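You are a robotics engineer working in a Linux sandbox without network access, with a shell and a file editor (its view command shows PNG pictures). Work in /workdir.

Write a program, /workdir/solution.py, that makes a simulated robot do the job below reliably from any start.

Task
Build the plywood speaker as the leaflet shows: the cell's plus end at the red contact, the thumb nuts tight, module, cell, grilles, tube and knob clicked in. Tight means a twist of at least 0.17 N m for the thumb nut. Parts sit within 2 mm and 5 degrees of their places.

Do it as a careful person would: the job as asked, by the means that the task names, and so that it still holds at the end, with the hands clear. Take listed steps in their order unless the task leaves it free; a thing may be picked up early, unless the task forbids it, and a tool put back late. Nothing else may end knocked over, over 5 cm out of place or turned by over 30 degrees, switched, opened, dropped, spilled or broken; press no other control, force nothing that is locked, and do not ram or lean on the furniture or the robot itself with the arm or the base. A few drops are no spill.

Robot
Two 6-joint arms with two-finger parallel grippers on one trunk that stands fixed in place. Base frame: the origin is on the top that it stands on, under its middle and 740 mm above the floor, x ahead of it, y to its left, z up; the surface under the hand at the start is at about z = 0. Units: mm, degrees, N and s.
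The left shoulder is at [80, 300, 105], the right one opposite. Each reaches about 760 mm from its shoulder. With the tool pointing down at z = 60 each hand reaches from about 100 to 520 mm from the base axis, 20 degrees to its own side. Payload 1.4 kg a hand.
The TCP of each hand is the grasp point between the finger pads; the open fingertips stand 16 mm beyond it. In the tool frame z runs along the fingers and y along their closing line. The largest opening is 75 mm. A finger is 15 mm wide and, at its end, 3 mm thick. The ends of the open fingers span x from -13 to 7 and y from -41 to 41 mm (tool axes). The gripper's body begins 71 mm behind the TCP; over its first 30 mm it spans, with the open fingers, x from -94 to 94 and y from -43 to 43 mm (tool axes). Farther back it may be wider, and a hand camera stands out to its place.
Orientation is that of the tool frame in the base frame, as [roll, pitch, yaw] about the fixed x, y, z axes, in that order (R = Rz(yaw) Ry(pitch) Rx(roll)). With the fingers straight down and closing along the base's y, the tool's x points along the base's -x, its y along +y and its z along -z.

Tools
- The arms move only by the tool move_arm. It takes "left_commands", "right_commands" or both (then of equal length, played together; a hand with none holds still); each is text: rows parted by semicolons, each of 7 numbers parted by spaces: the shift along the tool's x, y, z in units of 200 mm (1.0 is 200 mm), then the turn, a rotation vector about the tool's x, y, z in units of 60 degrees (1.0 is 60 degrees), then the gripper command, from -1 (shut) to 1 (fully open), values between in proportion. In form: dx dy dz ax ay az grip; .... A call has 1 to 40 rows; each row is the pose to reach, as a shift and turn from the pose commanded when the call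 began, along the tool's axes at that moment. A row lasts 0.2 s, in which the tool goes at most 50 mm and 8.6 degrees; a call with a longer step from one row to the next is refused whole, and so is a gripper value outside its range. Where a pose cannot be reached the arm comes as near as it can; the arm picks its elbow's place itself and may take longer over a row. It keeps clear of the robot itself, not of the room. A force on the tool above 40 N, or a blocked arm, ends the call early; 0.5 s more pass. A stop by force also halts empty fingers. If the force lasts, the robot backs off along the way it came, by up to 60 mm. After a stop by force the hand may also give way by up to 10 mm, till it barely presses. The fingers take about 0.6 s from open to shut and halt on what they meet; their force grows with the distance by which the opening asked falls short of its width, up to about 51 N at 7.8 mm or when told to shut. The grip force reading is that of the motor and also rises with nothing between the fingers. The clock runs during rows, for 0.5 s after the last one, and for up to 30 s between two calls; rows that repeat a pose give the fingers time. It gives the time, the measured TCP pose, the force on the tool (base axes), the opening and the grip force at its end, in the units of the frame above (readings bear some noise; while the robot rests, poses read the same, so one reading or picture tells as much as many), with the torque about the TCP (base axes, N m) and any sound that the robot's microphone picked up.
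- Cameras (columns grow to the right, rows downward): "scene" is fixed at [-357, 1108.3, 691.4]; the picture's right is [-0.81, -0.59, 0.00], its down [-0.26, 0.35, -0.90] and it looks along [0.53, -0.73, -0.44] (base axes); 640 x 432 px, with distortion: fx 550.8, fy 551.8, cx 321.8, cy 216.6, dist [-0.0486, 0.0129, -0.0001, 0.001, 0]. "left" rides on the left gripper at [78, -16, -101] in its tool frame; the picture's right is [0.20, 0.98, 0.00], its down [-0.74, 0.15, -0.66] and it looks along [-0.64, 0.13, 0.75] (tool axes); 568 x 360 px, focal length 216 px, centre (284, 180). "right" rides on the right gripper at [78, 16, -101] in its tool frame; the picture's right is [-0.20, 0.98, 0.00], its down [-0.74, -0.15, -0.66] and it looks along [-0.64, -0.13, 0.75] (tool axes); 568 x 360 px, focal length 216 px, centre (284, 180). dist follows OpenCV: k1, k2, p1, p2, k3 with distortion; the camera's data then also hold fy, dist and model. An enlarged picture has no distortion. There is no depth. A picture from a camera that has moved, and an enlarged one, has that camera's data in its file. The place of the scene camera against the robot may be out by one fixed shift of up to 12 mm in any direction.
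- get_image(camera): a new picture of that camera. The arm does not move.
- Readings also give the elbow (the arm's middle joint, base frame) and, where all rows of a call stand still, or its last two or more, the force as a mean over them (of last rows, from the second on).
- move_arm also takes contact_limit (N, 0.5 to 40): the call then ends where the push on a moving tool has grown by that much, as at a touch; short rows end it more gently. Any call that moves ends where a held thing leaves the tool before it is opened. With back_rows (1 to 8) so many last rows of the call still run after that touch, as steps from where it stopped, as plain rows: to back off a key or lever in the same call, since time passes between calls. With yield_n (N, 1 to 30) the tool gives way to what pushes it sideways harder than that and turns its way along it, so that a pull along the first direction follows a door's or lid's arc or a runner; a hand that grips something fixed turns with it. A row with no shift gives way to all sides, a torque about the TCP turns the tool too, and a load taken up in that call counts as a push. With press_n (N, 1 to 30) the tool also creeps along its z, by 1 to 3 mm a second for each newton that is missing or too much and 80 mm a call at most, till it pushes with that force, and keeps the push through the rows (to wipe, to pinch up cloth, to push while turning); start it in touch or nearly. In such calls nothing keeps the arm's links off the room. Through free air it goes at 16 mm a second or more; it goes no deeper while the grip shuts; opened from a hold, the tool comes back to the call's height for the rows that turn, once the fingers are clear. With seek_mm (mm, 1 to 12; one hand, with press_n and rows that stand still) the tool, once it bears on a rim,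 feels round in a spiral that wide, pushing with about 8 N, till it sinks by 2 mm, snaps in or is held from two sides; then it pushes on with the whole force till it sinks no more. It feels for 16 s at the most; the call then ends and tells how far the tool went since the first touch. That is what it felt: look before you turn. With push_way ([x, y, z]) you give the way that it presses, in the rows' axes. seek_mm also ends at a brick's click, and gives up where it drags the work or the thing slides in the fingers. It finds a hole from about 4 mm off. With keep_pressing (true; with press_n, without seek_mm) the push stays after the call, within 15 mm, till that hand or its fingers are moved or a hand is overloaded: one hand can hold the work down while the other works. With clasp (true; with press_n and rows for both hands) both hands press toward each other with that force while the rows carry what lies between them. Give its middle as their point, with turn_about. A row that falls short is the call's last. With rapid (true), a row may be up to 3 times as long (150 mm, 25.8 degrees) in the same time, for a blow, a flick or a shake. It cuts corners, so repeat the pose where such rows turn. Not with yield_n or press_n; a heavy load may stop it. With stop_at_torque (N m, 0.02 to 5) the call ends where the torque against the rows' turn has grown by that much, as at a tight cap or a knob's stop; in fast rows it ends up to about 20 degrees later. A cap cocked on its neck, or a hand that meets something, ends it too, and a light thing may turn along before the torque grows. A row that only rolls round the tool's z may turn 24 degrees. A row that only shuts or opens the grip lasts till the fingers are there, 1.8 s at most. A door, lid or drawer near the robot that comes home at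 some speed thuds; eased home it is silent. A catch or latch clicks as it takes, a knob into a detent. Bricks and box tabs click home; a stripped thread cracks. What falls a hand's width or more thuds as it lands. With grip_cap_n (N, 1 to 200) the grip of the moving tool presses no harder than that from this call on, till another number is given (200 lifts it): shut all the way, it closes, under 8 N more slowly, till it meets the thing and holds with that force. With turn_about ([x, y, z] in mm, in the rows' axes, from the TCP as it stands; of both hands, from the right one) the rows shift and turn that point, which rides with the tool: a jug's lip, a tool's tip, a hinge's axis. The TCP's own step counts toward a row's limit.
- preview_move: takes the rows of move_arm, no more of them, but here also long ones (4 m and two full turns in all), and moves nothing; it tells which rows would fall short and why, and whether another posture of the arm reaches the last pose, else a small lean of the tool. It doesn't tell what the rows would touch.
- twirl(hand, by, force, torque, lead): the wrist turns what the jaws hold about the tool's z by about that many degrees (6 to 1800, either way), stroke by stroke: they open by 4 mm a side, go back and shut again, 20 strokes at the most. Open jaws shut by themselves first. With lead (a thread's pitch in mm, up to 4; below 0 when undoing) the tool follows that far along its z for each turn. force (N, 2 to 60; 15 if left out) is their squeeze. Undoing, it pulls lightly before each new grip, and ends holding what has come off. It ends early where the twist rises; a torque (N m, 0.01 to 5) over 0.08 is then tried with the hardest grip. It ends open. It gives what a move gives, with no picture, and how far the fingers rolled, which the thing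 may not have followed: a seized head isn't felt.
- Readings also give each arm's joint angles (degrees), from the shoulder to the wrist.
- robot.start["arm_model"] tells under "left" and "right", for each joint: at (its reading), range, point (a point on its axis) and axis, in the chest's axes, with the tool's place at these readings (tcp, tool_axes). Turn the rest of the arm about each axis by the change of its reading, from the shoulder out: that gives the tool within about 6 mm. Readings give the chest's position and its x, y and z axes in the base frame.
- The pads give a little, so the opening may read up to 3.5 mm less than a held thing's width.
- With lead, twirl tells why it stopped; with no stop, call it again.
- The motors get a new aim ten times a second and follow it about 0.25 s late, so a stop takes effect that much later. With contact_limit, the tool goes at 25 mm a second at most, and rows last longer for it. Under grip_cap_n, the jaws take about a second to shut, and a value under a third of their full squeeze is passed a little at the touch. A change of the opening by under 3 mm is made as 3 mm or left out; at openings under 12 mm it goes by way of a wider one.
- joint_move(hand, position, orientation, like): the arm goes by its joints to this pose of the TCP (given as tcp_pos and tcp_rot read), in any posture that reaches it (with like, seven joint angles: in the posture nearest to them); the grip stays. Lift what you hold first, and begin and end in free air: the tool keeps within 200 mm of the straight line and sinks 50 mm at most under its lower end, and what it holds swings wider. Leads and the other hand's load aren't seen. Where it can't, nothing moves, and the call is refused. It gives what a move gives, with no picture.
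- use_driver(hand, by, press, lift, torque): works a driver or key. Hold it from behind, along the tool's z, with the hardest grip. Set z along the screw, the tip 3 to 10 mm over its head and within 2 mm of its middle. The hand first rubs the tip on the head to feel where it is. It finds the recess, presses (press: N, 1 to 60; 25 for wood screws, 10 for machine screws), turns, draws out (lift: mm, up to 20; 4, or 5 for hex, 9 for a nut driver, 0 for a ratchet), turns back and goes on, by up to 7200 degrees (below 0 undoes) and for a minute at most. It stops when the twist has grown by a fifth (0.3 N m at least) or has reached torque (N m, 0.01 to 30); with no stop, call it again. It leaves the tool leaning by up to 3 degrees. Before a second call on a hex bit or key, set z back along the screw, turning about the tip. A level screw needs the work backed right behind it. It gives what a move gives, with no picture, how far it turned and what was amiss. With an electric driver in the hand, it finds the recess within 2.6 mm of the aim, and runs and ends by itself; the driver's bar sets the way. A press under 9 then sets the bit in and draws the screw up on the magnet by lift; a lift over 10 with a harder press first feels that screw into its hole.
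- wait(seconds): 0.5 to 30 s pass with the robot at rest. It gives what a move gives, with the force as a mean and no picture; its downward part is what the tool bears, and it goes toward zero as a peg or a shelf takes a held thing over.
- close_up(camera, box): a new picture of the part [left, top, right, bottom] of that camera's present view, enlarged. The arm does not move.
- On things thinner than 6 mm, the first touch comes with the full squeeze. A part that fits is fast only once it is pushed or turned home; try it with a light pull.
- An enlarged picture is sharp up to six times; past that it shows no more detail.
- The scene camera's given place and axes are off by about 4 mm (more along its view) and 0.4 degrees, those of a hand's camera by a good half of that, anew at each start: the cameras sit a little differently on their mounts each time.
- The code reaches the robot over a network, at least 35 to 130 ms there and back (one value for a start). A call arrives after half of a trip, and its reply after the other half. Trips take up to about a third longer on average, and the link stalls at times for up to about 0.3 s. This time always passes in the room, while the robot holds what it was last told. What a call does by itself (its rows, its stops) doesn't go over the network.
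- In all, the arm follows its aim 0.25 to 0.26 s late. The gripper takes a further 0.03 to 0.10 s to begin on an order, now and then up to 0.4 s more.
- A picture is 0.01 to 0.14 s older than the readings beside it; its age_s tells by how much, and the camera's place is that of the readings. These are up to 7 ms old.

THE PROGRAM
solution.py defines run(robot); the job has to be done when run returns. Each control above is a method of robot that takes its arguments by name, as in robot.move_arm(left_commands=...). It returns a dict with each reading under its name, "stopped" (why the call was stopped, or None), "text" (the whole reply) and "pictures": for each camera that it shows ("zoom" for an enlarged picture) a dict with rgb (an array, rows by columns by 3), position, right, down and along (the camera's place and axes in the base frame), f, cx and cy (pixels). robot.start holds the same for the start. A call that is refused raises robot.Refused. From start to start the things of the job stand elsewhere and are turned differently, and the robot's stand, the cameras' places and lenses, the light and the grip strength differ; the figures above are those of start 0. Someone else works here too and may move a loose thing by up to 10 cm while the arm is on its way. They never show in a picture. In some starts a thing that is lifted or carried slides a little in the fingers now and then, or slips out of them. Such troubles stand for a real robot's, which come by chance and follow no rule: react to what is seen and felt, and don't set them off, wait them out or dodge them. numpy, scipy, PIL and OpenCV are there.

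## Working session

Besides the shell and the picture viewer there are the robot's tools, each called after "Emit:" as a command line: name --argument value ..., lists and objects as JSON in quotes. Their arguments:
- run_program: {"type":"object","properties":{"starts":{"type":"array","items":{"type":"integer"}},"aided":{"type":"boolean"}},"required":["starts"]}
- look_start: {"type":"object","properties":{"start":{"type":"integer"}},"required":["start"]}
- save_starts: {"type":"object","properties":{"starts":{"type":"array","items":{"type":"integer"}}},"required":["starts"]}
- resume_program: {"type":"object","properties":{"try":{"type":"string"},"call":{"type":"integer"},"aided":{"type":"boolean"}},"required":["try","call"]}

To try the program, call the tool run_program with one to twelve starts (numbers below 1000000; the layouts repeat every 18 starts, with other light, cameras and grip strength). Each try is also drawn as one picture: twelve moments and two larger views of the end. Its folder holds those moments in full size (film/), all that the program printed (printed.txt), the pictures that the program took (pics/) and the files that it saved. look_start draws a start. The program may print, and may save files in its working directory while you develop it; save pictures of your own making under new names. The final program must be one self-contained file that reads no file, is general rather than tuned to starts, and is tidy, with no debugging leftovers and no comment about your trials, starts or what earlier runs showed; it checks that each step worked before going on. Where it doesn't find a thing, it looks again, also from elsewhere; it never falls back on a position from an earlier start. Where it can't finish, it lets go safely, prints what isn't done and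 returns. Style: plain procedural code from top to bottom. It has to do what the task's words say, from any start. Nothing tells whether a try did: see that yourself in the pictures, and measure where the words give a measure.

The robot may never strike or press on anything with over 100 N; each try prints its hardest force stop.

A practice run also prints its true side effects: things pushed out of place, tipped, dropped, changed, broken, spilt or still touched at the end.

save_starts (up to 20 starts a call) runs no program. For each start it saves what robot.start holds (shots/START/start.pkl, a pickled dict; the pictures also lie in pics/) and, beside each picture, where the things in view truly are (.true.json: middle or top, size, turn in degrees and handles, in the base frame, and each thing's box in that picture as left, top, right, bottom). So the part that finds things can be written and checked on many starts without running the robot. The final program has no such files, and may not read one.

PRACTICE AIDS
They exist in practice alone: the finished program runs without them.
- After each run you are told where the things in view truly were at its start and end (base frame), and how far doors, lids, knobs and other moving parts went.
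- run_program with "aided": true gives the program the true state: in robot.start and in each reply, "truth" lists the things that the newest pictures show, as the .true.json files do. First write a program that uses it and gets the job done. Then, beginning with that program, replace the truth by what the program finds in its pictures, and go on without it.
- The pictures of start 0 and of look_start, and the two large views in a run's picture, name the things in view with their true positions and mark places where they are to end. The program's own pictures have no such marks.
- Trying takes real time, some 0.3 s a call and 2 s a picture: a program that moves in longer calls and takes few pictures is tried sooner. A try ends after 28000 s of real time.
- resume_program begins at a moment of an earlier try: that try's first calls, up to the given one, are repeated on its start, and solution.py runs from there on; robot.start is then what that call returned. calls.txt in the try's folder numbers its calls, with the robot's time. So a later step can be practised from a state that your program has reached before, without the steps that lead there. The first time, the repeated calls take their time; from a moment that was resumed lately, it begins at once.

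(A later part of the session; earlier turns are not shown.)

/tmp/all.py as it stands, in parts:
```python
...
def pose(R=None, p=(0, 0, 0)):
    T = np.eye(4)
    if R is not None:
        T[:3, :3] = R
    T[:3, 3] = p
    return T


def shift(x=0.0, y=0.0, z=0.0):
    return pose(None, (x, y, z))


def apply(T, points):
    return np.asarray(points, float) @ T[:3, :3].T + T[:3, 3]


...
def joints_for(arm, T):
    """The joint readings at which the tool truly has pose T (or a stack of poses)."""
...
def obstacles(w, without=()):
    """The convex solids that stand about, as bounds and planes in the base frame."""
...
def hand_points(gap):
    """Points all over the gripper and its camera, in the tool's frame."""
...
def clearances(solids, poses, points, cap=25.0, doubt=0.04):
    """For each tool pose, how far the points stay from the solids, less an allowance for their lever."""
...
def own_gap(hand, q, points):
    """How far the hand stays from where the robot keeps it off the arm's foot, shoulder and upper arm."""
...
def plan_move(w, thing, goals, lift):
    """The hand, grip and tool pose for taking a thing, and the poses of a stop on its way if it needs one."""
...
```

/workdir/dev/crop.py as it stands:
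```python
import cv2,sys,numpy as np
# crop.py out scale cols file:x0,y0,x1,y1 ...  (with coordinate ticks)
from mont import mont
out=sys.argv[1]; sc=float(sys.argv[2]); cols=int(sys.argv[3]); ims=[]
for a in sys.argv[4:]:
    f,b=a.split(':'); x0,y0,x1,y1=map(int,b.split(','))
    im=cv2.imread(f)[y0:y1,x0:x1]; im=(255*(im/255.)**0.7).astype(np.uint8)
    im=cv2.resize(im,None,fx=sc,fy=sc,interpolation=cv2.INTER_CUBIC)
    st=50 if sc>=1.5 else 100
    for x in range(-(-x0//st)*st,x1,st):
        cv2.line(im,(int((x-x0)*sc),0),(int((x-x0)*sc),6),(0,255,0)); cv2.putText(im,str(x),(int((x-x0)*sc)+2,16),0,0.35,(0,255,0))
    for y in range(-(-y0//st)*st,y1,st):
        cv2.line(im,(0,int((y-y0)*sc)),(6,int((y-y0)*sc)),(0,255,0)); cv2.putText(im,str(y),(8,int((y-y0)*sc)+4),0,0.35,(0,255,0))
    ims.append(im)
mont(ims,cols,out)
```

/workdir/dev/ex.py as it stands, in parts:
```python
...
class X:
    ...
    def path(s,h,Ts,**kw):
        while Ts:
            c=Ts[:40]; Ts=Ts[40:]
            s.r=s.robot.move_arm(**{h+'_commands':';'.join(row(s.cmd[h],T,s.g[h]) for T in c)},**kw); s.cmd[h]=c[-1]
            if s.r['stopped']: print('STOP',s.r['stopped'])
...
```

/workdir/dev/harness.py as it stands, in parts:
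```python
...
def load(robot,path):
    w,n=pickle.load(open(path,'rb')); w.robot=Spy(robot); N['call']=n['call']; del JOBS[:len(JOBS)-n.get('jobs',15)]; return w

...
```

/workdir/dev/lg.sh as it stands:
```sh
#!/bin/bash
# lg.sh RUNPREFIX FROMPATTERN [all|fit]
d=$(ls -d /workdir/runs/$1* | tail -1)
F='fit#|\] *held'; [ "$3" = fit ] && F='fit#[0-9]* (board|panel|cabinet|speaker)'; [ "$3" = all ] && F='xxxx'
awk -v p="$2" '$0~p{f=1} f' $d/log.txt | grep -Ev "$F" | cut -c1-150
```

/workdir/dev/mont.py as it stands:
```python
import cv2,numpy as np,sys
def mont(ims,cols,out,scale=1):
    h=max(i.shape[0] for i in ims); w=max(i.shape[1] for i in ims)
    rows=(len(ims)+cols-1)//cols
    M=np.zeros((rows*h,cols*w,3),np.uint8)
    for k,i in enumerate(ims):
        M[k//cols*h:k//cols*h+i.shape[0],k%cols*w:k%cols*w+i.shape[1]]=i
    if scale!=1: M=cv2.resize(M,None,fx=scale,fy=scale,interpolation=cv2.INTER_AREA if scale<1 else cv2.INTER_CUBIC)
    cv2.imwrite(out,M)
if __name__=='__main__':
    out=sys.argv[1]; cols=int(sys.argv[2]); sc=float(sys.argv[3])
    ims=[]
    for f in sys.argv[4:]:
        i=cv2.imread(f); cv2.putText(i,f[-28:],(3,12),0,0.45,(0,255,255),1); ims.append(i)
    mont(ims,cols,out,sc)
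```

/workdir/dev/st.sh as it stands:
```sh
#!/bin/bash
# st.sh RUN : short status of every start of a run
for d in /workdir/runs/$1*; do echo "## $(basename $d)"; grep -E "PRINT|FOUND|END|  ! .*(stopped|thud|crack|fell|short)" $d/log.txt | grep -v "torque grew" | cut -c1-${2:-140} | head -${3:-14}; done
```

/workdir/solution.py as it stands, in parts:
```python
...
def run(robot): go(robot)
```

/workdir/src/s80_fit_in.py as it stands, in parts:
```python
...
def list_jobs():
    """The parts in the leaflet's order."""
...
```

Emit:
run_program --starts '[1,3,7,4]'

```text
start 1: the program ran to its end; ended at 154 s after 97 calls; force stops 0; side effects: none; picture: runs/036_start1/film.png
truly, at the start (base frame, mm): speaker cabinet middle [210.0, -27.0, 49.0], turned -90.0 degrees; speaker front panel middle [360.0, -27.0, 24.0], turned -90.0 degrees; partition middle [290.0, 173.0, 34.0], turned -90.0 degrees; loudspeaker driver middle [398.0, 173.0, 28.0], turned -90.0 degrees; partition middle [290.0, 233.0, 34.0], turned -90.0 degrees; loudspeaker driver middle [438.0, 286.0, 28.0], turned -133.0 degrees; amplifier module middle [180.0, 178.0, 39.0], turned -90.0 degrees; rechargeable cell middle [143.0, 279.0, 20.0], turned 110.0 degrees; thumb nut middle [178.0, -190.0, 19.0], turned 67.0 degrees; thumb nut middle [230.0, -227.0, 19.0], turned -90.0 degrees; thumb nut middle [146.0, -265.0, 19.0], turned 126.0 degrees; thumb nut middle [212.0, -279.0, 19.0], turned -180.0 degrees; grille middle [390.0, -232.0, 16.0], turned -90.0 degrees; grille middle [416.0, -345.0, 16.0], turned 65.0 degrees; bass tube middle [300.0, -232.0, 26.0], turned -90.0 degrees; round knob middle [300.0, -302.0, 19.0], turned -90.0 degrees
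truly, at the end (base frame, mm): speaker cabinet middle [189.0, 7.0, 49.0], turned -90.0 degrees; speaker front panel middle [360.0, -27.0, 24.0], turned -90.0 degrees; partition middle [290.0, 173.0, 34.0], turned -90.0 degrees; loudspeaker driver middle [398.0, 173.0, 28.0], turned -90.0 degrees; partition middle [290.0, 233.0, 34.0], turned -90.0 degrees; loudspeaker driver middle [438.0, 286.0, 28.0], turned -133.0 degrees; amplifier module middle [180.0, 178.0, 39.0], turned -90.0 degrees; rechargeable cell middle [143.0, 279.0, 20.0], turned 105.0 degrees; thumb nut middle [178.0, -190.0, 19.0], turned 67.0 degrees; thumb nut middle [230.0, -227.0, 19.0], turned -90.0 degrees; thumb nut middle [146.0, -265.0, 19.0], turned 126.0 degrees; thumb nut middle [212.0, -279.0, 19.0], turned -180.0 degrees; grille middle [390.0, -232.0, 16.0], turned -90.0 degrees; grille middle [416.0, -345.0, 16.0], turned 65.0 degrees; bass tube middle [300.0, -232.0, 26.0], turned -90.0 degrees; round knob middle [300.0, -302.0, 19.0], turned -90.0 degrees
[86] trouble: the fingers do not get to the cell
[88] trouble: no grip reaches the cell or its place
[90] trouble: no grip reaches the cell or its place
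[92] trouble: no grip reaches the cell or its place
[94] trouble: no grip reaches the cell or its place
[96] trouble: no grip reaches the cell or its place
[96] trouble: no grip reaches the cell or its place
[96] trouble: no grip reaches the cell or its place
[96] trouble: no grip reaches the cell or its place
[96] trouble: no grip reaches the cell or its place
[96] Stopped: too many troubles. Not done: cell, module, partition, partition, panel, nut, nut, nut, nut, driver, driver, grille, grille, knob, tube

start 3: the program crashed; ended at 595 s after 484 calls; force stops 0; side effects: sp nut0 is still touched; picture: runs/036_start3/film.png
truly, at the start (base frame, mm): speaker cabinet middle [260.0, -30.0, 49.0], turned -90.0 degrees; speaker front panel middle [410.0, -29.0, 24.0], turned -90.0 degrees; partition middle [340.0, 170.0, 34.0], turned -90.0 degrees; loudspeaker driver middle [448.0, 171.0, 28.0], turned -90.0 degrees; partition middle [339.0, 230.0, 34.0], turned -90.0 degrees; loudspeaker driver middle [488.0, 369.0, 21.0], turned 11.0 degrees; amplifier module middle [230.0, 175.0, 39.0], turned -90.0 degrees; rechargeable cell middle [191.0, 269.0, 20.0], turned 123.0 degrees; thumb nut middle [226.0, -230.0, 19.0], turned -90.0 degrees; thumb nut middle [281.0, -230.0, 19.0], turned -90.0 degrees; thumb nut middle [213.0, -324.0, 19.0], turned 78.0 degrees; thumb nut middle [290.0, -336.0, 19.0], turned -94.0 degrees; grille middle [437.0, -212.0, 16.0], turned 81.0 degrees; grille middle [508.0, -358.0, 14.0], turned -137.0 degrees; bass tube middle [351.0, -235.0, 26.0], turned -90.0 degrees; round knob middle [352.0, -305.0, 19.0], turned -90.0 degrees
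truly, at the end (base frame, mm): speaker cabinet middle [273.0, -39.0, 49.0], turned -99.0 degrees; speaker front panel middle [274.0, -39.0, 74.0], turned -99.0 degrees; loudspeaker driver middle [448.0, 171.0, 28.0], turned -90.0 degrees; partition middle [281.0, 5.0, 48.0], turned -99.0 degrees; loudspeaker driver middle [488.0, 369.0, 21.0], turned 11.0 degrees; amplifier module middle [250.0, -35.0, 69.0], turned -99.0 degrees; rechargeable cell middle [295.0, -42.0, 37.0], turned -100.0 degrees; thumb nut middle [241.0, 375.0, 148.0], turned -92.0 degrees; thumb nut middle [213.0, -324.0, 19.0], turned 78.0 degrees; thumb nut middle [290.0, -336.0, 19.0], turned -94.0 degrees; grille middle [437.0, -212.0, 16.0], turned 81.0 degrees; grille middle [508.0, -358.0, 14.0], turned -137.0 degrees; bass tube middle [351.0, -235.0, 26.0], turned -90.0 degrees; round knob middle [352.0, -305.0, 19.0], turned -90.0 degrees; project board middle [341.0, -30.0, 12.0], turned -90.0 degrees; teal t-shirt middle [294.0, 487.0, 36.0], its own corners (two of the hem, then the upper outer ends) [[239.0, 442.0, 1.0], [276.0, 558.0, 1.0], [217.0, 487.0, 4.0], [318.0, 407.0, 1.0]], the middle of its top edge [253.0, 407.0, 22.0], 14% lying open
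[98] trouble: the fingers do not get to the cell
[450] trouble: the nut does not sit in its place
[468] trouble: the speaker is not where it was
Traceback (most recent call last):
  File "solution.py", line 3, in run
    def run(robot): go(robot)
                    ~~^^^^^^^
  File "/workdir/dev/harness.py", line 89, in go
    try: lib.build(w,JOBS)
         ~~~~~~~~~^^^^^^^^
  File "/workdir/src/s90_run.py", line 144, in build
    persist(w, install, jobs[0])
    ~~~~~~~^^^^^^^^^^^^^^^^^^^^^
  File "/workdir/src/s90_run.py", line 99, in persist
    find_again(w, missing.pop())
    ~~~~~~~~~~^^^^^^^^^^^^^^^^^^
  File "/workdir/src/s78_search.py", line 73, in find_again
    find_large(w, name)
    ~~~~~~~~~~^^^^^^^^^
  File "/workdir/dev/harness.py", line 23, in g
    try: r=fn(*a,**kw)
           ~~^^^^^^^^^
  File "/workdir/src/s78_search.py", line 62, in find_large
    replay(w, views)
    ~~~~~~^^^^^^^^^^
  File "/workdir/src/s65_survey.py", line 100, in replay
    track(w, view.pics[0], name)
    ~~~~~^^^^^^^^^^^^^^^^^^^^^^^
  File "/workdir/src/s60_see.py", line 113, in track
    arm, thing = w.arms[pic["hand"]], w.marks[name]
                                      ~~~~~~~^^^^^^
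KeyError: 'panel'

start 7: the program ran to its end; ended at 587 s after 302 calls; force stops 0; side effects: sp cell is still touched; picture: runs/036_start7/film.png
truly, at the start (base frame, mm): speaker cabinet middle [223.0, -5.0, 49.0], turned 100.0 degrees; speaker front panel middle [410.0, -27.0, 24.0], turned -90.0 degrees; partition middle [340.0, 173.0, 34.0], turned -90.0 degrees; loudspeaker driver middle [448.0, 173.0, 28.0], turned -90.0 degrees; partition middle [340.0, 233.0, 34.0], turned -90.0 degrees; loudspeaker driver middle [421.0, 291.0, 28.0], turned 51.0 degrees; rechargeable cell middle [192.0, 262.0, 20.0], turned -64.0 degrees; thumb nut middle [216.0, -218.0, 19.0], turned -56.0 degrees; thumb nut middle [296.0, -213.0, 19.0], turned -60.0 degrees; thumb nut middle [212.0, -344.0, 19.0], turned 84.0 degrees; thumb nut middle [248.0, -298.0, 19.0], turned -40.0 degrees; grille middle [440.0, -232.0, 16.0], turned -90.0 degrees; grille middle [507.0, -333.0, 14.0], turned -144.0 degrees; bass tube middle [350.0, -232.0, 26.0], turned -90.0 degrees; round knob middle [350.0, -302.0, 19.0], turned -90.0 degrees; teal t-shirt middle [294.0, 487.0, 36.0], its own corners (two of the hem, then the upper outer ends) [[239.0, 442.0, 1.0], [276.0, 558.0, 1.0], [217.0, 487.0, 4.0], [318.0, 407.0, 1.0]], the middle of its top edge [253.0, 407.0, 22.0], 14% lying open
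truly, at the end (base frame, mm): speaker cabinet middle [244.0, 7.0, 49.0], turned -90.0 degrees; speaker front panel middle [410.0, -27.0, 24.0], turned -90.0 degrees; partition middle [340.0, 173.0, 34.0], turned -90.0 degrees; loudspeaker driver middle [448.0, 173.0, 28.0], turned -90.0 degrees; partition middle [340.0, 233.0, 34.0], turned -90.0 degrees; loudspeaker driver middle [421.0, 291.0, 28.0], turned 51.0 degrees; amplifier module middle [230.0, 178.0, 39.0], turned -90.0 degrees; rechargeable cell middle [315.0, 10.0, 168.0], turned 13.0 degrees; thumb nut middle [216.0, -218.0, 19.0], turned -56.0 degrees; thumb nut middle [212.0, -344.0, 19.0], turned 84.0 degrees; thumb nut middle [248.0, -298.0, 19.0], turned -40.0 degrees; grille middle [440.0, -232.0, 16.0], turned -90.0 degrees; project board middle [340.0, -27.0, 12.0], turned -90.0 degrees; leaflet middle [625.0, -161.0, 133.0], turned -82.0 degrees
[134] trouble: the cabinet is not where it was
[199] trouble: the cabinet is not where it was
[244] trouble: the cabinet is not where it was
[245] trouble: stopped in row 34 (left hand): the arm was blocked; the commanded pose is now the measured one
[247] trouble: stopped in row 1 (left hand): the arm was blocked; the commanded pose is now the measured one
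[249] trouble: stopped in row 6 (left hand): the arm was blocked (hand on something outside); the commanded pose is now the measured one
[295] trouble: move_arm was refused: row 1 steps farther than a row can; nothing moved
[295] trouble: joint_move was refused: it found no way there; nothing moved
[295] trouble: joint_move was refused: it found no way there; nothing moved
[295] trouble: joint_move was refused: it found no way there; nothing moved
[295] Stopped: too many troubles. Not done: cell, module, partition, partition, panel, nut, nut, nut, nut, driver, driver, grille, grille, knob, tube
[295] trouble: joint_move was refused: it found no way there; nothing moved
[295] trouble: joint_move was refused: it found no way there; nothing moved
[295] trouble: joint_move was refused: it found no way there; nothing moved
[295] Not done: taking the hands clear

start 4: the program crashed; ended at 725 s after 496 calls; force stops 0; side effects: sp nut0 is still touched; picture: runs/036_start4/film.png
truly, at the start (base frame, mm): speaker cabinet middle [209.0, -40.0, 49.0], turned -122.0 degrees; speaker front panel middle [410.0, -27.0, 24.0], turned -90.0 degrees; partition middle [340.0, 173.0, 34.0], turned -90.0 degrees; loudspeaker driver middle [448.0, 173.0, 28.0], turned -90.0 degrees; partition middle [340.0, 233.0, 34.0], turned -90.0 degrees; loudspeaker driver middle [401.0, 278.0, 28.0], turned 103.0 degrees; amplifier module middle [230.0, 178.0, 39.0], turned -90.0 degrees; rechargeable cell middle [230.0, 268.0, 22.0], turned -90.0 degrees; thumb nut middle [202.0, -239.0, 19.0], turned -26.0 degrees; thumb nut middle [280.0, -227.0, 19.0], turned -90.0 degrees; thumb nut middle [216.0, -304.0, 19.0], turned -45.0 degrees; thumb nut middle [263.0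, -337.0, 19.0], turned 96.0 degrees; grille middle [440.0, -232.0, 16.0], turned -90.0 degrees; grille middle [440.0, -322.0, 16.0], turned -90.0 degrees; bass tube middle [350.0, -232.0, 26.0], turned -90.0 degrees; round knob middle [350.0, -302.0, 19.0], turned -90.0 degrees
truly, at the end (base frame, mm): speaker cabinet middle [148.0, 2.0, 43.0], turned -136.0 degrees; speaker front panel middle [147.0, 1.0, 68.0], turned -136.0 degrees; loudspeaker driver middle [448.0, 173.0, 28.0], turned -90.0 degrees; loudspeaker driver middle [401.0, 278.0, 28.0], turned 103.0 degrees; amplifier module middle [131.0, 18.0, 64.0], turned -136.0 degrees; rechargeable cell middle [164.0, -14.0, 31.0], turned -136.0 degrees; thumb nut middle [287.0, -20.0, 128.0], turned 24.0 degrees; thumb nut middle [207.0, 115.0, 84.0], turned -114.0 degrees; grille middle [440.0, -232.0, 16.0], turned -90.0 degrees; grille middle [440.0, -322.0, 16.0], turned -90.0 degrees; bass tube middle [350.0, -232.0, 26.0], turned -90.0 degrees; round knob middle [350.0, -302.0, 19.0], turned -90.0 degrees; project board middle [340.0, -27.0, 12.0], turned -90.0 degrees; teal t-shirt middle [294.0, 487.0, 36.0], its own corners (two of the hem, then the upper outer ends) [[239.0, 442.0, 1.0], [276.0, 558.0, 1.0], [217.0, 487.0, 4.0], [318.0, 407.0, 1.0]], the middle of its top edge [253.0, 407.0, 22.0], 14% lying open; banana plug middle [116.0, 598.0, 6.0], turned 180.0 degrees; banana plug middle [74.0, 598.0, 6.0], turned 180.0 degrees
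[479] trouble: the speaker is not where it was
Traceback (most recent call last):
  File "solution.py", line 3, in run
    def run(robot): go(robot)
                    ~~^^^^^^^
  File "/workdir/dev/harness.py", line 89, in go
    try: lib.build(w,JOBS)
         ~~~~~~~~~^^^^^^^^
  File "/workdir/src/s90_run.py", line 144, in build
    persist(w, install, jobs[0])
    ~~~~~~~^^^^^^^^^^^^^^^^^^^^^
  File "/workdir/src/s90_run.py", line 99, in persist
    find_again(w, missing.pop())
    ~~~~~~~~~~^^^^^^^^^^^^^^^^^^
  File "/workdir/src/s78_search.py", line 73, in find_again
    find_large(w, name)
    ~~~~~~~~~~^^^^^^^^^
  File "/workdir/dev/harness.py", line 23, in g
    try: r=fn(*a,**kw)
           ~~^^^^^^^^^
  File "/workdir/src/s78_search.py", line 62, in find_large
    replay(w, views)
    ~~~~~~^^^^^^^^^^
  File "/workdir/src/s65_survey.py", line 100, in replay
    track(w, view.pics[0], name)
    ~~~~~^^^^^^^^^^^^^^^^^^^^^^^
  File "/workdir/src/s60_see.py", line 113, in track
    arm, thing = w.arms[pic["hand"]], w.marks[name]
                                      ~~~~~~~^^^^^^
KeyError: 'panel'
```

```bash
cd /workdir; for r in 036 037 038 039; do dev/st.sh $r; done
```

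```text
## 036_start1
[86] PRINT trouble: the fingers do not get to the cell
[88] PRINT trouble: no grip reaches the cell or its place
[90] PRINT trouble: no grip reaches the cell or its place
[92] PRINT trouble: no grip reaches the cell or its place
[94] PRINT trouble: no grip reaches the cell or its place
[96] PRINT trouble: no grip reaches the cell or its place
[96] PRINT trouble: no grip reaches the cell or its place
[96] PRINT trouble: no grip reaches the cell or its place
[96] PRINT trouble: no grip reaches the cell or its place
[96] PRINT trouble: no grip reaches the cell or its place
[96] PRINT Stopped: too many troubles. Not done: cell, module, partition, partition, panel, nut, nut, nut, nut, driver, driver, grille, gril
[97] END t=154 wall 332 cpu 98
## 036_start3
[98] PRINT trouble: the fingers do not get to the cell
[450] PRINT trouble: the nut does not sit in its place
[468] PRINT trouble: the speaker is not where it was
[484] END t=585 wall 1004 cpu 129
## 036_start4
[70] FOUND driver (402.1 284.4 42.5) tilt 0 merit 0.50
[479] PRINT trouble: the speaker is not where it was
[496] END t=714 wall 1299 cpu 139
## 036_start7
[134] PRINT trouble: the cabinet is not where it was
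[143] FOUND cabinet (244.6 4.1 70.4) -91.9
[144]     ! move_arm None ['left hand out of reach, approached as far as the arm can: row 13 (row 13: the arm would meet the other arm; shor
[147]     ! move_arm None ['left hand out of reach, approached as far as the arm can: row 9 (row 9: the arm would meet the other arm; short 
[148]     ! move_arm None ['left hand out of reach, approached as far as the arm can: row 10 (row 10: the arm would meet the other arm; shor
[149]     ! move_arm None ['left hand out of reach, approached as far as the arm can: row 10 (row 10: the arm would meet the other arm; shor
[151]     ! move_arm None ['left hand out of reach, approached as far as the arm can: row 10 (row 10: the arm would meet the other arm; shor
[154]     ! move_arm None ['left hand out of reach, approached as far as the arm can: row 10 (row 10: the arm would meet the other arm; shor
[155]     ! move_arm None ['left hand out of reach, approached as far as the arm can: row 9 (row 9: the arm would meet the other arm; short 
[156]     ! move_arm None ['left hand out of reach, approached as far as the arm can: row 10 (row 10: the arm would meet the other arm; shor
[157]     ! move_arm None ['left hand out of reach, approached as far as the arm can: row 10 (row 10: the arm would meet the other arm; shor
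[158]     ! move_arm None ['left hand out of reach, approached as far as the arm can: row 10 (row 10: the arm would meet the other arm; shor
[159]     ! move_arm None ['left hand out of reach, approached as far as the arm can: row 9 (row 9: the arm would meet the other arm; short 
[160]     ! move_arm None ['left hand out of reach, approached as far as the arm can: row 8 (row 8: the arm would meet the other arm; short 
## 037*
## 038*
## 039*grep: /workdir/runs/037*/log.txt: No such file or directory
grep: /workdir/runs/038*/log.txt: No such file or directory
grep: /workdir/runs/039*/log.txt: No such file or directory
```

```bash
cd /workdir; dev/lg.sh 036_start1 "===== cell" fit | head -16; dev/lg.sh 036_start3 "===== cell" fit | head -26
```

```text
[73] ===== cell t=102 wall 255
[73] PLAN cell (139 274 20) left cost 29.1 lean 25 stop (225 290 21) t=102
[74] travel left (148.1 256.9 61.4) q (20 -10 134 78 75 -51) miss (-0.1 0.3 0.1 0.1 0.0 -0.3)
[76] fit#15 cell z2.4 e0.65 c1.00 n122 s2.9 d (-2.1 5.7 -5.2) (-2.2 -0.8 1.8)
[76] fit#16 cell z2.4 e0.61 c0.97 n118 s0.4 d (-0.2 0.4 -0.1) (-0.1 -0.0 -0.5)
[76] fit#17 cell z2.4 e0.63 c0.43 n120 s1.0 d (0.2 0.0 0.7) (-0.7 -0.3 0.2)
[78] settle True tol 1.5 (1.1 -0.3 -0.1) (-0.1 -0.2 0.1)
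[80] fit#19 cell z2.6 e0.65 c0.83 n112 s2.8 d (1.4 -2.3 -2.5) (-4.7 -1.8 -2.6)
[80] fit#20 cell z2.6 e0.58 c0.96 n101 s1.3 d (0.4 -1.8 -0.4) (-0.1 -0.0 -1.2)
[80] fit#21 cell z2.6 e0.61 c0.57 n106 s1.9 d (0.1 -1.2 -0.9) (1.0 0.3 -0.5)
[86] settle False tol 0.8 (-2.2 3.3 8.3) (1.2 0.9 0.2)
[86] PRINT trouble: the fingers do not get to the cell
[88] PRINT trouble: no grip reaches the cell or its place
[90] PRINT trouble: no grip reaches the cell or its place
[92] PRINT trouble: no grip reaches the cell or its place
[94] PRINT trouble: no grip reaches the cell or its place
[77] ===== cell t=102 wall 257
[77] PLAN cell (188 265 21) left cost 12.2 lean 30 stop None t=102
[78] travel right (239.0 -371.5 160.8) q (-18 -7 103 80 91 -8) miss (-0.1 -0.6 0.2 -0.1 0.6 0.0)
[79] travel left (190.0 267.3 60.6) q (-16 -5 133 84 81 104) miss (-0.0 0.4 0.4 -0.0 -0.0 0.3)
[81] fit#15 cell z2.6 e0.94 c1.00 n155 s0.7 d (2.0 -0.2 0.8) (-1.6 -0.9 1.5)
[81] fit#16 cell z2.6 e0.91 c1.00 n149 s2.3 d (-0.1 0.1 -0.0) (-1.0 -0.6 -0.2)
[81] fit#17 cell z2.6 e0.94 c0.41 n155 s0.6 d (0.1 -0.1 0.0) (-0.5 -0.3 0.2)
[89] settle False tol 1.5 (-6.9 -1.2 4.2) (-0.3 1.8 -0.3)
[91] fit#19 cell z2.9 e0.93 c1.00 n172 s1.1 d (1.5 -0.6 0.4) (-0.1 -0.0 0.1)
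[91] fit#20 cell z2.9 e0.92 c1.00 n169 s1.6 d (0.0 0.1 0.0) (-0.7 -0.4 -0.2)
[91] fit#21 cell z2.9 e0.93 c0.44 n172 s0.4 d (0.1 -0.1 0.0) (-0.3 -0.2 0.2)
[98] settle False tol 0.8 (-18.6 -9.1 13.8) (-3.0 5.0 0.0)
[98] PRINT trouble: the fingers do not get to the cell
[100] PLAN cell (192 264 22) left cost 14.2 lean 5 stop (278 280 21) t=146
[102] travel left (201.0 265.3 65.5) q (18 -18 133 66 86 -40) miss (-0.0 0.1 -0.3 -1.8 1.0 -0.5)
[104] fit#23 cell z2.7 e0.77 c1.00 n163 s2.6 d (-4.9 0.5 0.1) (1.3 1.1 17.7)
[104] fit#24 cell z2.7 e0.76 c1.00 n162 s1.1 d (0.0 -0.1 -0.2) (0.4 0.4 0.1)
[104] fit#25 cell z2.7 e0.77 c0.38 n163 s0.3 d (-0.0 0.1 0.1) (0.2 0.2 -0.1)
[104] PLAN cell (187 265 22) left cost 16.0 lean 20 stop (278 280 21) t=160
[105] travel left (192.7 268.4 63.3) q (3 -8 129 72 74 -37) miss (-0.2 0.3 -0.2 -0.5 0.3 0.3)
[107] fit#28 cell z2.8 e0.81 c1.00 n153 s0.5 d (-1.0 0.2 -1.0) (0.3 0.3 0.3)
[107] fit#29 cell z2.8 e0.81 c1.00 n153 s1.2 d (0.1 -0.1 -0.2) (0.4 0.4 0.1)
[107] fit#30 cell z2.8 e0.81 c0.38 n153 s0.3 d (-0.0 0.1 0.1) (0.2 0.2 -0.0)
[110] settle True tol 1.5 (0.9 -0.6 -0.6) (-0.1 -0.1 -0.1)
[112] fit#33 cell z3.1 e0.75 c0.96 n141 s0.3 d (0.1 -0.3 0.2) (0.1 0.1 -0.1)
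[112] fit#34 cell z3.1 e0.75 c0.95 n141 s1.0 d (0.1 -0.1 -0.1) (0.3 0.4 0.0)
```

```bash
cd /workdir && python3 - <<'E'
import sys; sys.path.insert(0,'dev')
from mont import mont
import glob,cv2
fs=[glob.glob(f'runs/036_start{k}/dbg/{n:03d}_*.jpg')[0] for k,n in ((1,14),(1,18),(1,20),(3,14),(3,18),(3,20))]
import subprocess; subprocess.run(['python3','dev/mont.py','v/a.png','3','0.7']+fs)
E
ls runs/036_start3/film | head -3; grep -n "" runs/036_start3/calls.txt | sed -n '79,82p'
```

```text
00_0s.png
01_22s.png
02_77s.png
79:79 113.2 s move_arm
80:80 113.2 s get_image
81:81 113.5 s close_up
82:82 115.7 s move_arm
```

View /workdir/v/a.png

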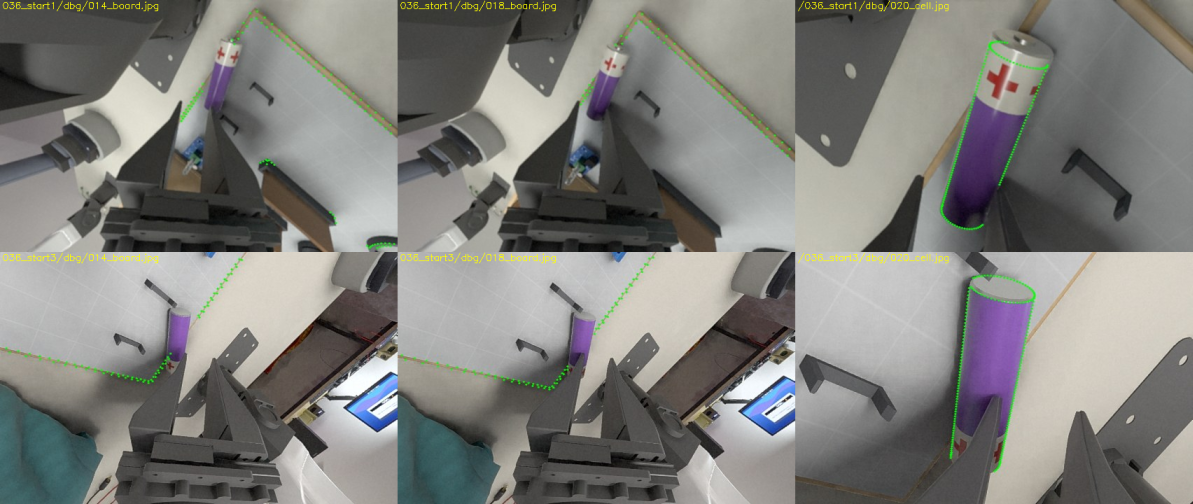

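```bash
cd /workdir && dev/lg.sh 036_start3 "===== cell" all | sed -n '3,16p' | grep -v fit#; cat > /tmp/a.py <<'E'
import sys; sys.path.insert(0,'/workdir/dev')
from lib import *
w,n=pickle.load(open('/workdir/runs/036_start3/state_00.pkl','rb'))
th=[t for t in w.things if t.kind=='cell'][0]; J=list_jobs()
p=plan_move(w,th,[w.marks['cabinet'].pose@J[0].seat],20); arm=w.arms[p.hand]
for lift in (30,16,0):
    T=shift(z=lift)@p.tool; q=joints_for(arm,T); pts=hand_points(36)
    print(lift,q,'own',own_gap(p.hand,q,pts),'clear',clearances(obstacles(w,[th]),T[None],pts))
    P=apply(T,pts); r=np.hypot(P[:,0]-60,P[:,1]-300); k=r.argmin(); print('  nearest',pts[k],P[k],r[k], 'lowest body',P[pts[:,2]<-40][:,2].min())
print(p.tool, arm.errors[:6])
E
OMP_NUM_THREADS=1 python3 /tmp/a.py; python3 dev/crop.py v/a.png 2.5 2 shots/3/pics/000_scene.png:330,180,560,340 runs/036_start3/film/02_77s.png:330,180,560,340 2>&1 | tail -1
```

```text
[78] travel right (239.0 -371.5 160.8) q (-18 -7 103 80 91 -8) miss (-0.1 -0.6 0.2 -0.1 0.6 0.0)
[79] travel left (190.0 267.3 60.6) q (-16 -5 133 84 81 104) miss (-0.0 0.4 0.4 -0.0 -0.0 0.3)
[89] settle False tol 1.5 (-6.9 -1.2 4.2) (-0.3 1.8 -0.3)
[98] settle False tol 0.8 (-18.6 -9.1 13.8) (-3.0 5.0 0.0)
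[98] PRINT trouble: the fingers do not get to the cell
[100] PLAN cell (192 264 22) left cost 14.2 lean 5 stop (278 280 21) t=146
30 [-15.93  -5.02 132.34  83.75  81.43 103.28] own 9.709701173529595 clear [14.07]
  nearest [-98.  62. -52.] [118.68 337.34 136.59] 69.55528691868335 lowest body 74.55469769005606
16 [-15.96  -3.58 134.56  80.17  81.44 103.26] own 9.16978643339695 clear [8.39]
  nearest [-98.  62. -52.] [118.68 337.34 122.59] 69.55528691868335 lowest body 60.55469769005606
0 [-15.99  -1.64 136.92  75.97  81.46 103.22] own 8.66723235892077 clear [-3.93]
  nearest [-98.  62. -52.] [118.68 337.34 106.59] 69.55528691868335 lowest body 44.55469769005607
[[  0.52  -0.74  -0.43 193.02]
 [ -0.86  -0.45  -0.26 267.75]
 [ -0.     0.5   -0.87  30.55]
 [  0.     0.     0.     1.  ]] [ 1.3   0.73 -0.62 -0.29  0.71  1.08]
```

View /workdir/v/a.png

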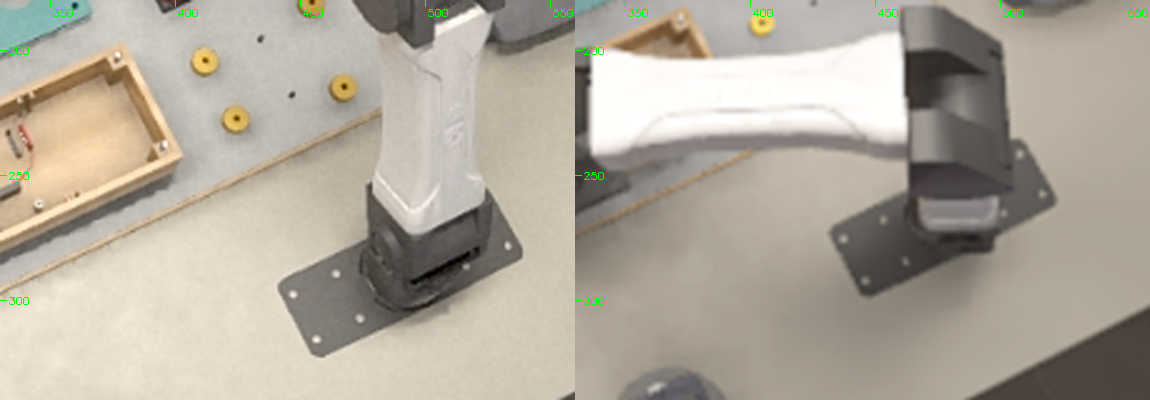

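```bash
cd /workdir && python3 - <<'E'
import json,glob,numpy as np
for k in range(18):
    seen={}
    for f in glob.glob(f'shots/{k}/pics/*.true.json'):
        for t in json.load(open(f))['things']: seen[(t['name'],tuple(t['centre']))]=t
    B=[t for t in seen.values() if 'project board' in t['name']]
    if not B: print(k,'no board'); continue
    b=np.array(B[0]['centre']); s=''
    for t in seen.values():
        c=np.array(t['centre'])-b
        if 'shirt' in t['name'] and k<4: s+=' | %s %s %s %s'%(t['name'][:11],c[:2].round(),t.get('size'),t.get('foot_top_z'))
        elif 'shirt' in t['name'] and 'teal' in t['name']: s+=' | teal %s'%c[:2].round()
        elif (abs(c[1])>335 or abs(c[0])>140) and not any(x in t['name'] for x in('shirt','banana','leaflet')): s+=' | %s %s'%(t['name'][-6:],c[:2].round())
    print(k,b[:2],s)
E
python3 dev/crop.py v/a.png 1.6 2 shots/3/pics/000_scene.png:60,170,460,432 shots/3/pics/000_left.png:0,0,400,262
```

```text
0 [340. 123.]  | driver [126. 400.] | grille [ 152. -315.] | folded grey [  24. -564.] [286.0, 372.0, 20.0] [20.0, 39.0] | folded grey [  41. -559.] [286.0, 372.0, 20.0] [-4.0, 22.0]
1 no board
2 no board
3 no board
4 no board
5 no board
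6 no board
7 no board
8 no board
9 no board
10 no board
11 [340. -27.]  | grille [ 151. -300.] | teal [-46. 514.]
12 no board
13 no board
14 no board
15 no board
16 no board
17 no board
```

View /workdir/v/a.png

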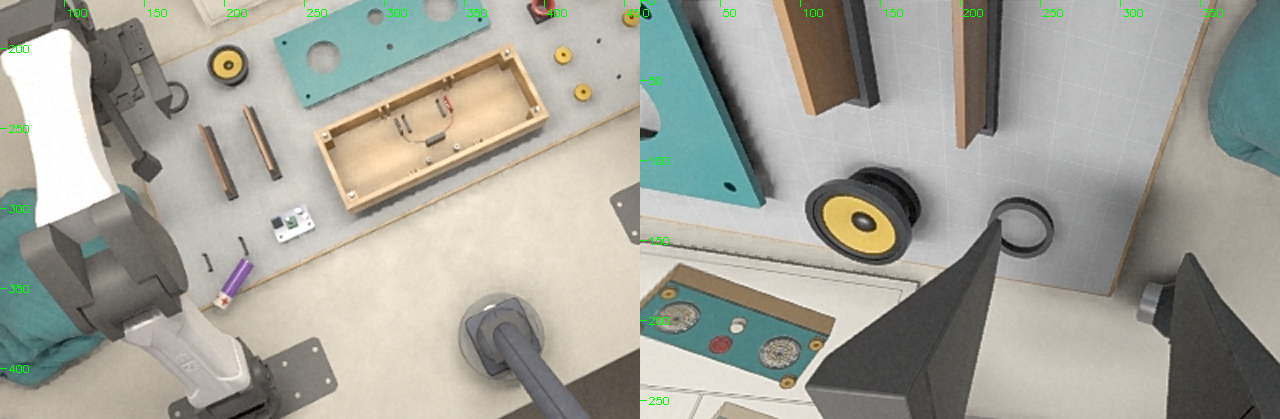

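```bash
cd /workdir && dev/lg.sh 036_start3 "===== panel" | grep -vE "settle True" | head -64
```

```text
[328] ===== panel t=416 wall 713
[328] PLAN panel (401 -38 26) right cost 2.4 lean 1 stop None t=416
[329] travel left (240.1 372.4 160.1) q (-20 -6 102 84 90 -10) miss (-0.3 0.0 -0.0 -0.2 0.4 -0.2)
[330] travel right (381.2 -35.1 62.4) q (45 38 66 69 88 -44) miss (0.3 -0.4 0.3 -0.6 -0.1 0.2)
[341] settle False tol 0.8 (0.9 0.3 1.1) (-0.1 0.0 -0.1)
[342] open_to 0 gap 63.5 force 54
[345] travel right (264.4 -0.3 117.7) q (60 28 70 77 88 -28) miss (-0.1 0.6 0.4 -0.3 -0.2 0.1)
[349] watch (0.31 55.23 30.15)(-0.5 -0.4 -0.3)
[353] watch (1.37 25.37 24.99)(-0.4 -0.4 0.1)
[359] watch (0.05 0.39 18.90)(0.1 0.7 0.0)
[360]  dip 7.0 (209.6 0.8 98.3) (-0.2 -2.8 -1.6)
[361]  sink (1.5) (208.8 1.2 92.5) F (2.5 3.0 0.1) clicks 2
[362]  sink (1.5) (209.1 1.0 89.7) F (2.2 3.9 3.8) clicks 2
[365]  watch (0.38 -0.21 0.17)(-0.0 -0.0 0.1)
[365] lower_in True
[366] push (6.0) (208.7 1.1 89.0) F (-0.4 -0.4 3.1) clicks 2
[367] push (12.0) (208.1 1.2 87.9) F (0.3 -0.7 9.2) clicks 2
[370] open_to 75 gap 75.0 force 0
[371] SAVED 05 call 371 t 469.1
[371] ===== nut t=469 wall 776
[371] PLAN nut (212 -235 26) right cost 3.7 lean 0 stop None t=469
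[372] travel right (212.4 -235.1 60.6) q (23 -12 129 59 89 4) miss (0.1 0.3 -0.3 0.3 0.3 0.1)
[384] open_to 0 gap 20.8 force 54
[387] travel right (189.9 124.5 120.4) q (68 35 58 82 88 110) miss (0.2 -0.4 -0.2 0.4 0.2 0.2)
[389] watch (1.69 -2.03 27.73)(3.4 -3.7 0.6)
[398] settle False tol 0.45 (-0.8 -5.1 -1.7) (-0.7 0.5 0.6)
[400] watch (6.78 0.22 10.52)(-0.6 -0.6 0.6)
[412] settle False tol 0.45 (-0.4 0.1 1.5) (0.4 0.2 0.7)
[414] watch (0.03 -0.81 13.79)(-0.0 1.0 0.9)
[426] settle False tol 0.45 (-0.4 -0.5 0.2) (0.3 -0.5 2.6)
[428] watch (1.10 0.34 12.47)(0.6 0.8 2.6)
[437] settle False tol 0.45 (-0.4 -0.2 0.4) (0.7 -0.7 4.1)
[439] watch (-0.03 -0.35 12.69)(1.4 0.4 4.1)
[440]  dip 5.0 (191.6 123.8 101.2) (-0.7 -1.1 0.3)
[441]  sink (1.5) (192.9 124.1 99.0) F (1.7 5.0 3.7) clicks 2
[442]  sink (1.5) (191.8 124.3 97.5) F (0.6 2.0 7.0) clicks 2
[445]  watch (-0.72 -0.44 5.95)(0.3 -0.2 -0.3)
[445] lower_in True
[447] open_to 40 gap 39.4 force 0
[450] PRINT trouble: the nut does not sit in its place
[452] PLAN nut (191 126 99) left cost 0.8 lean 0 stop None t=558
[453] travel right (241.4 -369.4 161.5) q (-18 -7 102 80 90 -7) miss (0.1 -0.5 -0.1 -0.5 -0.2 0.3)
[454] travel left (189.3 125.7 133.8) q (50 -2 104 78 88 -1) miss (0.1 0.3 -0.3 0.4 -0.2 0.2)
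[463] open_to 0 gap 20.5 force 54
[466] travel left (188.6 127.6 114.2) q (50 -9 114 68 89 -1) miss (0.2 0.8 0.4 0.2 0.2 -0.0)
[468] PRINT trouble: the speaker is not where it was
[471]  travel left (207.4 43.4 131.3) q (57 5 97 68 89 -2) miss (-0.1 0.3 1.2 3.0 0.5 -0.0)
[477]  travel left (240.5 370.5 160.9) q (-20 -6 102 84 90 -10) miss (-0.1 0.2 -0.4 0.3 0.3 -0.3)
[478]  travel right (284.9 -23.7 139.7) q (52 13 85 61 86 -7) miss (0.1 -0.5 0.9 -1.2 -0.2 0.3)
[484] END t=585 wall 1004 cpu 129
[484] SAVED end call 484 t 584.8
```

```bash
cd /workdir && dev/lg.sh 036_start4 "===== nut" | grep -vE "settle True|open_to" | head -60
```

```text
[283] ===== nut t=345 wall 620
[283] PLAN nut (283 -226 26) right cost 5.3 lean 15 stop None t=345
[284] travel right (277.1 -228.7 57.4) q (17 -10 129 48 89 -2) miss (0.0 0.4 0.2 0.4 0.4 0.1)
[300] travel right (199.2 120.4 117.8) q (70 35 59 72 88 1) miss (-0.0 -0.0 0.0 -0.1 0.1 0.1)
[302] watch (-0.72 1.83 23.18)(-0.4 -0.1 -0.2)
[309] watch (0.47 0.70 13.37)(-0.4 0.8 -2.2)
[314] watch (0.28 0.29 13.27)(-0.6 1.0 -2.9)
[315]  dip 5.0 (198.0 120.4 103.6) (-1.0 -1.4 -0.3)
[316]  sink (1.5) (197.5 121.2 99.7) F (0.0 3.1 4.9) clicks 2
[319]  watch (-0.58 0.67 4.18)(-0.9 -1.1 -0.4)
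[319] lower_in True
[325] travel right (238.4 -371.9 162.5) q (-20 -7 103 85 90 -9) miss (-0.0 -0.5 -0.2 0.1 0.7 -0.3)
[326] travel left (198.1 124.0 129.1) q (52 -1 105 77 88 -8) miss (0.0 -0.1 0.7 -0.5 -0.2 0.2)
[339] regrip nut (-123.2 -40.2 24.1) q6 105 t 414
[347] regrip nut (-124.7 -39.8 22.9) q6 105 t 434
[356] regrip nut (-124.4 -39.7 22.8) q6 105 t 457
[365] regrip nut (-124.1 -39.6 22.9) q6 101 t 480
[374] regrip nut (-122.2 -39.9 24.2) q6 102 t 502
[384] regrip nut (-124.7 -39.5 20.9) q6 103 t 527
[394] regrip nut (-124.7 -39.6 20.4) q6 104 t 551
[404] regrip nut (-124.9 -38.9 18.7) q6 104 t 575
[415] regrip nut (-124.5 -39.7 19.5) q6 105 t 600
[423] regrip nut (-124.5 -39.5 19.4) q6 100 t 621
[433] regrip nut (-118.2 -36.5 19.6) q6 102 t 645
[434]    ! move_arm stopped in row 3 (left hand): the torque grew by the amount asked; the commanded pose is now the measured one [] 
[442] regrip nut (-118.7 -36.6 19.0) q6 105 t 655
[456] tighten 0.37 0.17/0.22 0.25/0.25 0.23/0.23 0.25/0.26 0.22/0.22 0.29/0.29 0.35/0.35 0.39/0.39 cab (239.3 -1.6 70.7) -90.6
[458] FINAL nut (4.27 3.35 -1.02)(-0.1 -0.2 0.0)
[458] SAVED 06 call 458 t 673.3
[458] ===== nut t=673 wall 1233
[458] PLAN nut (205 -239 26) right cost 8.3 lean 15 stop None t=673
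[459] travel left (239.2 370.4 161.2) q (-19 -7 103 84 90 -9) miss (-0.0 -0.1 -0.1 0.2 0.3 0.2)
[460] travel right (199.5 -240.9 59.1) q (22 -29 140 58 97 32) miss (0.0 0.2 -0.1 0.8 0.3 0.3)
[477] travel right (278.6 117.2 112.3) q (61 46 43 78 89 3) miss (0.0 -0.2 1.5 -1.0 -0.1 0.0)
[479] PRINT trouble: the speaker is not where it was
[482]  travel right (238.5 -371.9 160.9) q (-20 -6 103 85 90 -8) miss (-0.1 0.1 -0.2 0.3 0.8 -0.0)
[483]  travel left (224.6 27.3 137.8) q (58 6 94 65 88 -1) miss (-0.2 -0.1 0.2 0.2 -0.0 0.2)
[489]  travel left (241.3 368.7 159.6) q (-18 -6 103 84 90 -9) miss (0.2 0.2 0.0 -0.2 -0.1 -0.0)
[490]  travel right (286.6 -20.6 138.8) q (49 16 83 68 91 11) miss (0.1 0.2 0.2 -0.3 0.1 0.1)
[496] END t=714 wall 1299 cpu 139
[496] SAVED end call 496 t 714.4
```

```bash
cd /workdir && dev/lg.sh 036_start3 "===== nut" all | grep -E "fit#|held|watch|dip|sink|let|PRINT|travel" | sed -n '12,62p' | cut -c1-120
```

```text
[386] held (-0.6 -0.1 4.2) z (0.007 0.005 -1.000) gap 20.5
[387] travel right (189.9 124.5 120.4) q (68 35 58 82 88 110) miss (0.2 -0.4 -0.2 0.4 0.2 0.2)
[388]  fit#214 speaker z1.0 e0.79 c1.00 n233 s3.2 d (-1.2 2.4 -0.7) (-0.1 -0.5 -0.5)
[388]  fit#215 board z1.0 e0.78 c0.92 n341 s1.6 d (-0.4 0.3 0.8) (0.2 -0.2 -0.3)
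[389]  fit#216 speaker z3.5 e0.91 c1.00 n172 s1.3 d (-0.0 0.1 0.5) (-0.3 -0.3 0.1)
[389]   fit#217 nut z3.5 e0.67 c0.85 n56 s1.2 d (0.5 -0.5 -0.1) (0.3 0.6 0.0)
[389]   fit#218 nut z3.5 e0.77 c0.84 n66 s1.2 d (-0.5 0.7 1.8) (-3.9 -3.3 -0.0)
[389]  held (0.7 0.3 2.4) z (0.094 0.014 -0.996) gap 20.5
[389] watch (1.69 -2.03 27.73)(3.4 -3.7 0.6)
[399]  fit#219 speaker z1.0 e0.77 c1.00 n189 s2.8 d (-1.2 1.9 1.0) (-0.3 0.0 -0.1)
[399]  fit#220 board z1.0 e0.82 c0.88 n298 s1.5 d (0.2 0.2 0.6) (0.4 0.1 0.1)
[400]  fit#221 speaker z3.5 e0.92 c1.00 n148 s1.7 d (-0.4 0.4 1.1) (-0.2 -0.2 0.0)
[400]   fit#222 nut z3.5 e0.70 c0.94 n59 s0.4 d (0.1 -0.1 0.1) (-0.1 0.1 -0.0)
[400]   fit#223 nut z3.5 e0.73 c0.96 n62 s1.3 d (1.0 -1.2 -2.0) (3.0 4.4 -0.0)
[400]  held (0.6 0.3 2.2) z (0.093 0.017 -0.996) gap 20.5
[400] watch (6.78 0.22 10.52)(-0.6 -0.6 0.6)
[413]  fit#224 speaker z1.0 e0.77 c1.00 n180 s2.1 d (-0.2 0.0 1.2) (-0.5 0.1 -0.3)
[413]  fit#225 board z1.0 e0.81 c0.91 n316 s1.4 d (-0.2 -0.6 -0.0) (0.1 0.4 -0.1)
[414]  fit#226 speaker z3.5 e0.90 c1.00 n153 s1.3 d (-0.2 0.2 0.9) (-0.2 -0.2 -0.0)
[414]   fit#227 nut z3.5 e0.72 c0.92 n60 s0.2 d (0.1 -0.1 -0.0) (0.0 0.1 0.0)
[414]   fit#228 nut z3.5 e0.70 c0.92 n59 s0.1 d (0.1 -0.2 -0.2) (0.1 0.1 0.0)
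[414]  held (0.6 0.2 2.4) z (0.092 0.015 -0.996) gap 20.5
[414] watch (0.03 -0.81 13.79)(-0.0 1.0 0.9)
[427]  fit#229 speaker z1.0 e0.76 c1.00 n183 s2.1 d (-1.0 0.7 1.1) (-0.3 0.0 -0.0)
[427]  fit#230 board z1.0 e0.81 c0.87 n315 s1.3 d (-0.1 0.2 0.2) (0.2 0.3 0.1)
[428]  fit#231 speaker z3.5 e0.90 c1.00 n156 s1.2 d (-0.3 0.2 0.7) (-0.1 -0.2 0.1)
[428]   fit#232 nut z3.5 e0.70 c0.94 n59 s0.5 d (0.2 -0.2 -0.2) (0.1 0.1 0.0)
[428]   fit#233 nut z3.5 e0.69 c0.94 n58 s0.2 d (0.3 -0.3 -0.4) (0.2 0.0 0.0)
[428]  held (0.5 0.3 2.5) z (0.091 0.014 -0.996) gap 20.5
[428] watch (1.10 0.34 12.47)(0.6 0.8 2.6)
[438]  fit#234 speaker z1.0 e0.76 c1.00 n180 s1.3 d (-0.7 -0.2 0.9) (0.0 -0.0 -0.1)
[438]  fit#235 board z1.0 e0.79 c0.87 n311 s1.3 d (-0.0 0.3 0.4) (0.2 0.3 0.0)
[439]  fit#236 speaker z3.5 e0.91 c1.00 n156 s0.9 d (-0.3 -0.0 0.5) (0.0 -0.1 0.0)
[439]   fit#237 nut z3.5 e0.68 c0.87 n58 s0.8 d (0.0 -0.0 0.1) (-0.4 -0.5 -0.0)
[439]   fit#238 nut z3.5 e0.70 c0.88 n59 s1.0 d (1.1 -0.9 -1.9) (2.1 3.8 0.1)
[439]  held (0.7 0.3 2.3) z (0.105 0.014 -0.994) gap 20.5
[439] watch (-0.03 -0.35 12.69)(1.4 0.4 4.1)
[440]  dip 5.0 (191.6 123.8 101.2) (-0.7 -1.1 0.3)
[441]  sink (1.5) (192.9 124.1 99.0) F (1.7 5.0 3.7) clicks 2
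[442]  sink (1.5) (191.8 124.3 97.5) F (0.6 2.0 7.0) clicks 2
[444]   fit#239 speaker z1.0 e0.73 c0.50 n148 s1.5 d (-0.4 0.3 0.8) (-0.2 0.3 -0.1)
[444]   fit#240 board z1.0 e0.84 c0.91 n296 s1.1 d (0.0 0.4 -0.3) (0.1 0.3 0.1)
[445]   fit#241 speaker z3.5 e0.90 c0.50 n129 s0.6 d (-0.2 0.0 0.4) (-0.1 -0.1 -0.0)
[445]    fit#242 nut z3.5 e0.71 c0.82 n60 s1.6 d (-0.0 0.1 0.3) (-0.9 -0.8 -0.0)
[445]    fit#243 nut z3.5 e0.75 c0.84 n64 s0.9 d (0.9 -1.0 -1.8) (1.7 2.7 0.0)
[445]   held (0.8 0.3 2.1) z (0.114 0.016 -0.993) gap 20.5
[445]  watch (-0.72 -0.44 5.95)(0.3 -0.2 -0.3)
[449] fit#244 speaker z1.0 e0.77 c0.82 n172 s1.9 d (-0.1 -0.3 -1.0) (0.1 0.5 -0.1)
[449] fit#245 board z1.0 e0.79 c0.96 n339 s1.4 d (0.5 0.4 1.0) (-0.1 0.1 0.1)
[450] fit#246 nut z3.6 e0.76 c0.92 n104 s1.1 d (-0.3 0.6 2.2) (-0.4 -0.1 -0.0)
[450] fit#247 nut z3.6 e0.75 c0.92 n103 s0.6 d (-0.1 0.1 0.2) (-0.2 -0.2 0.0)
```

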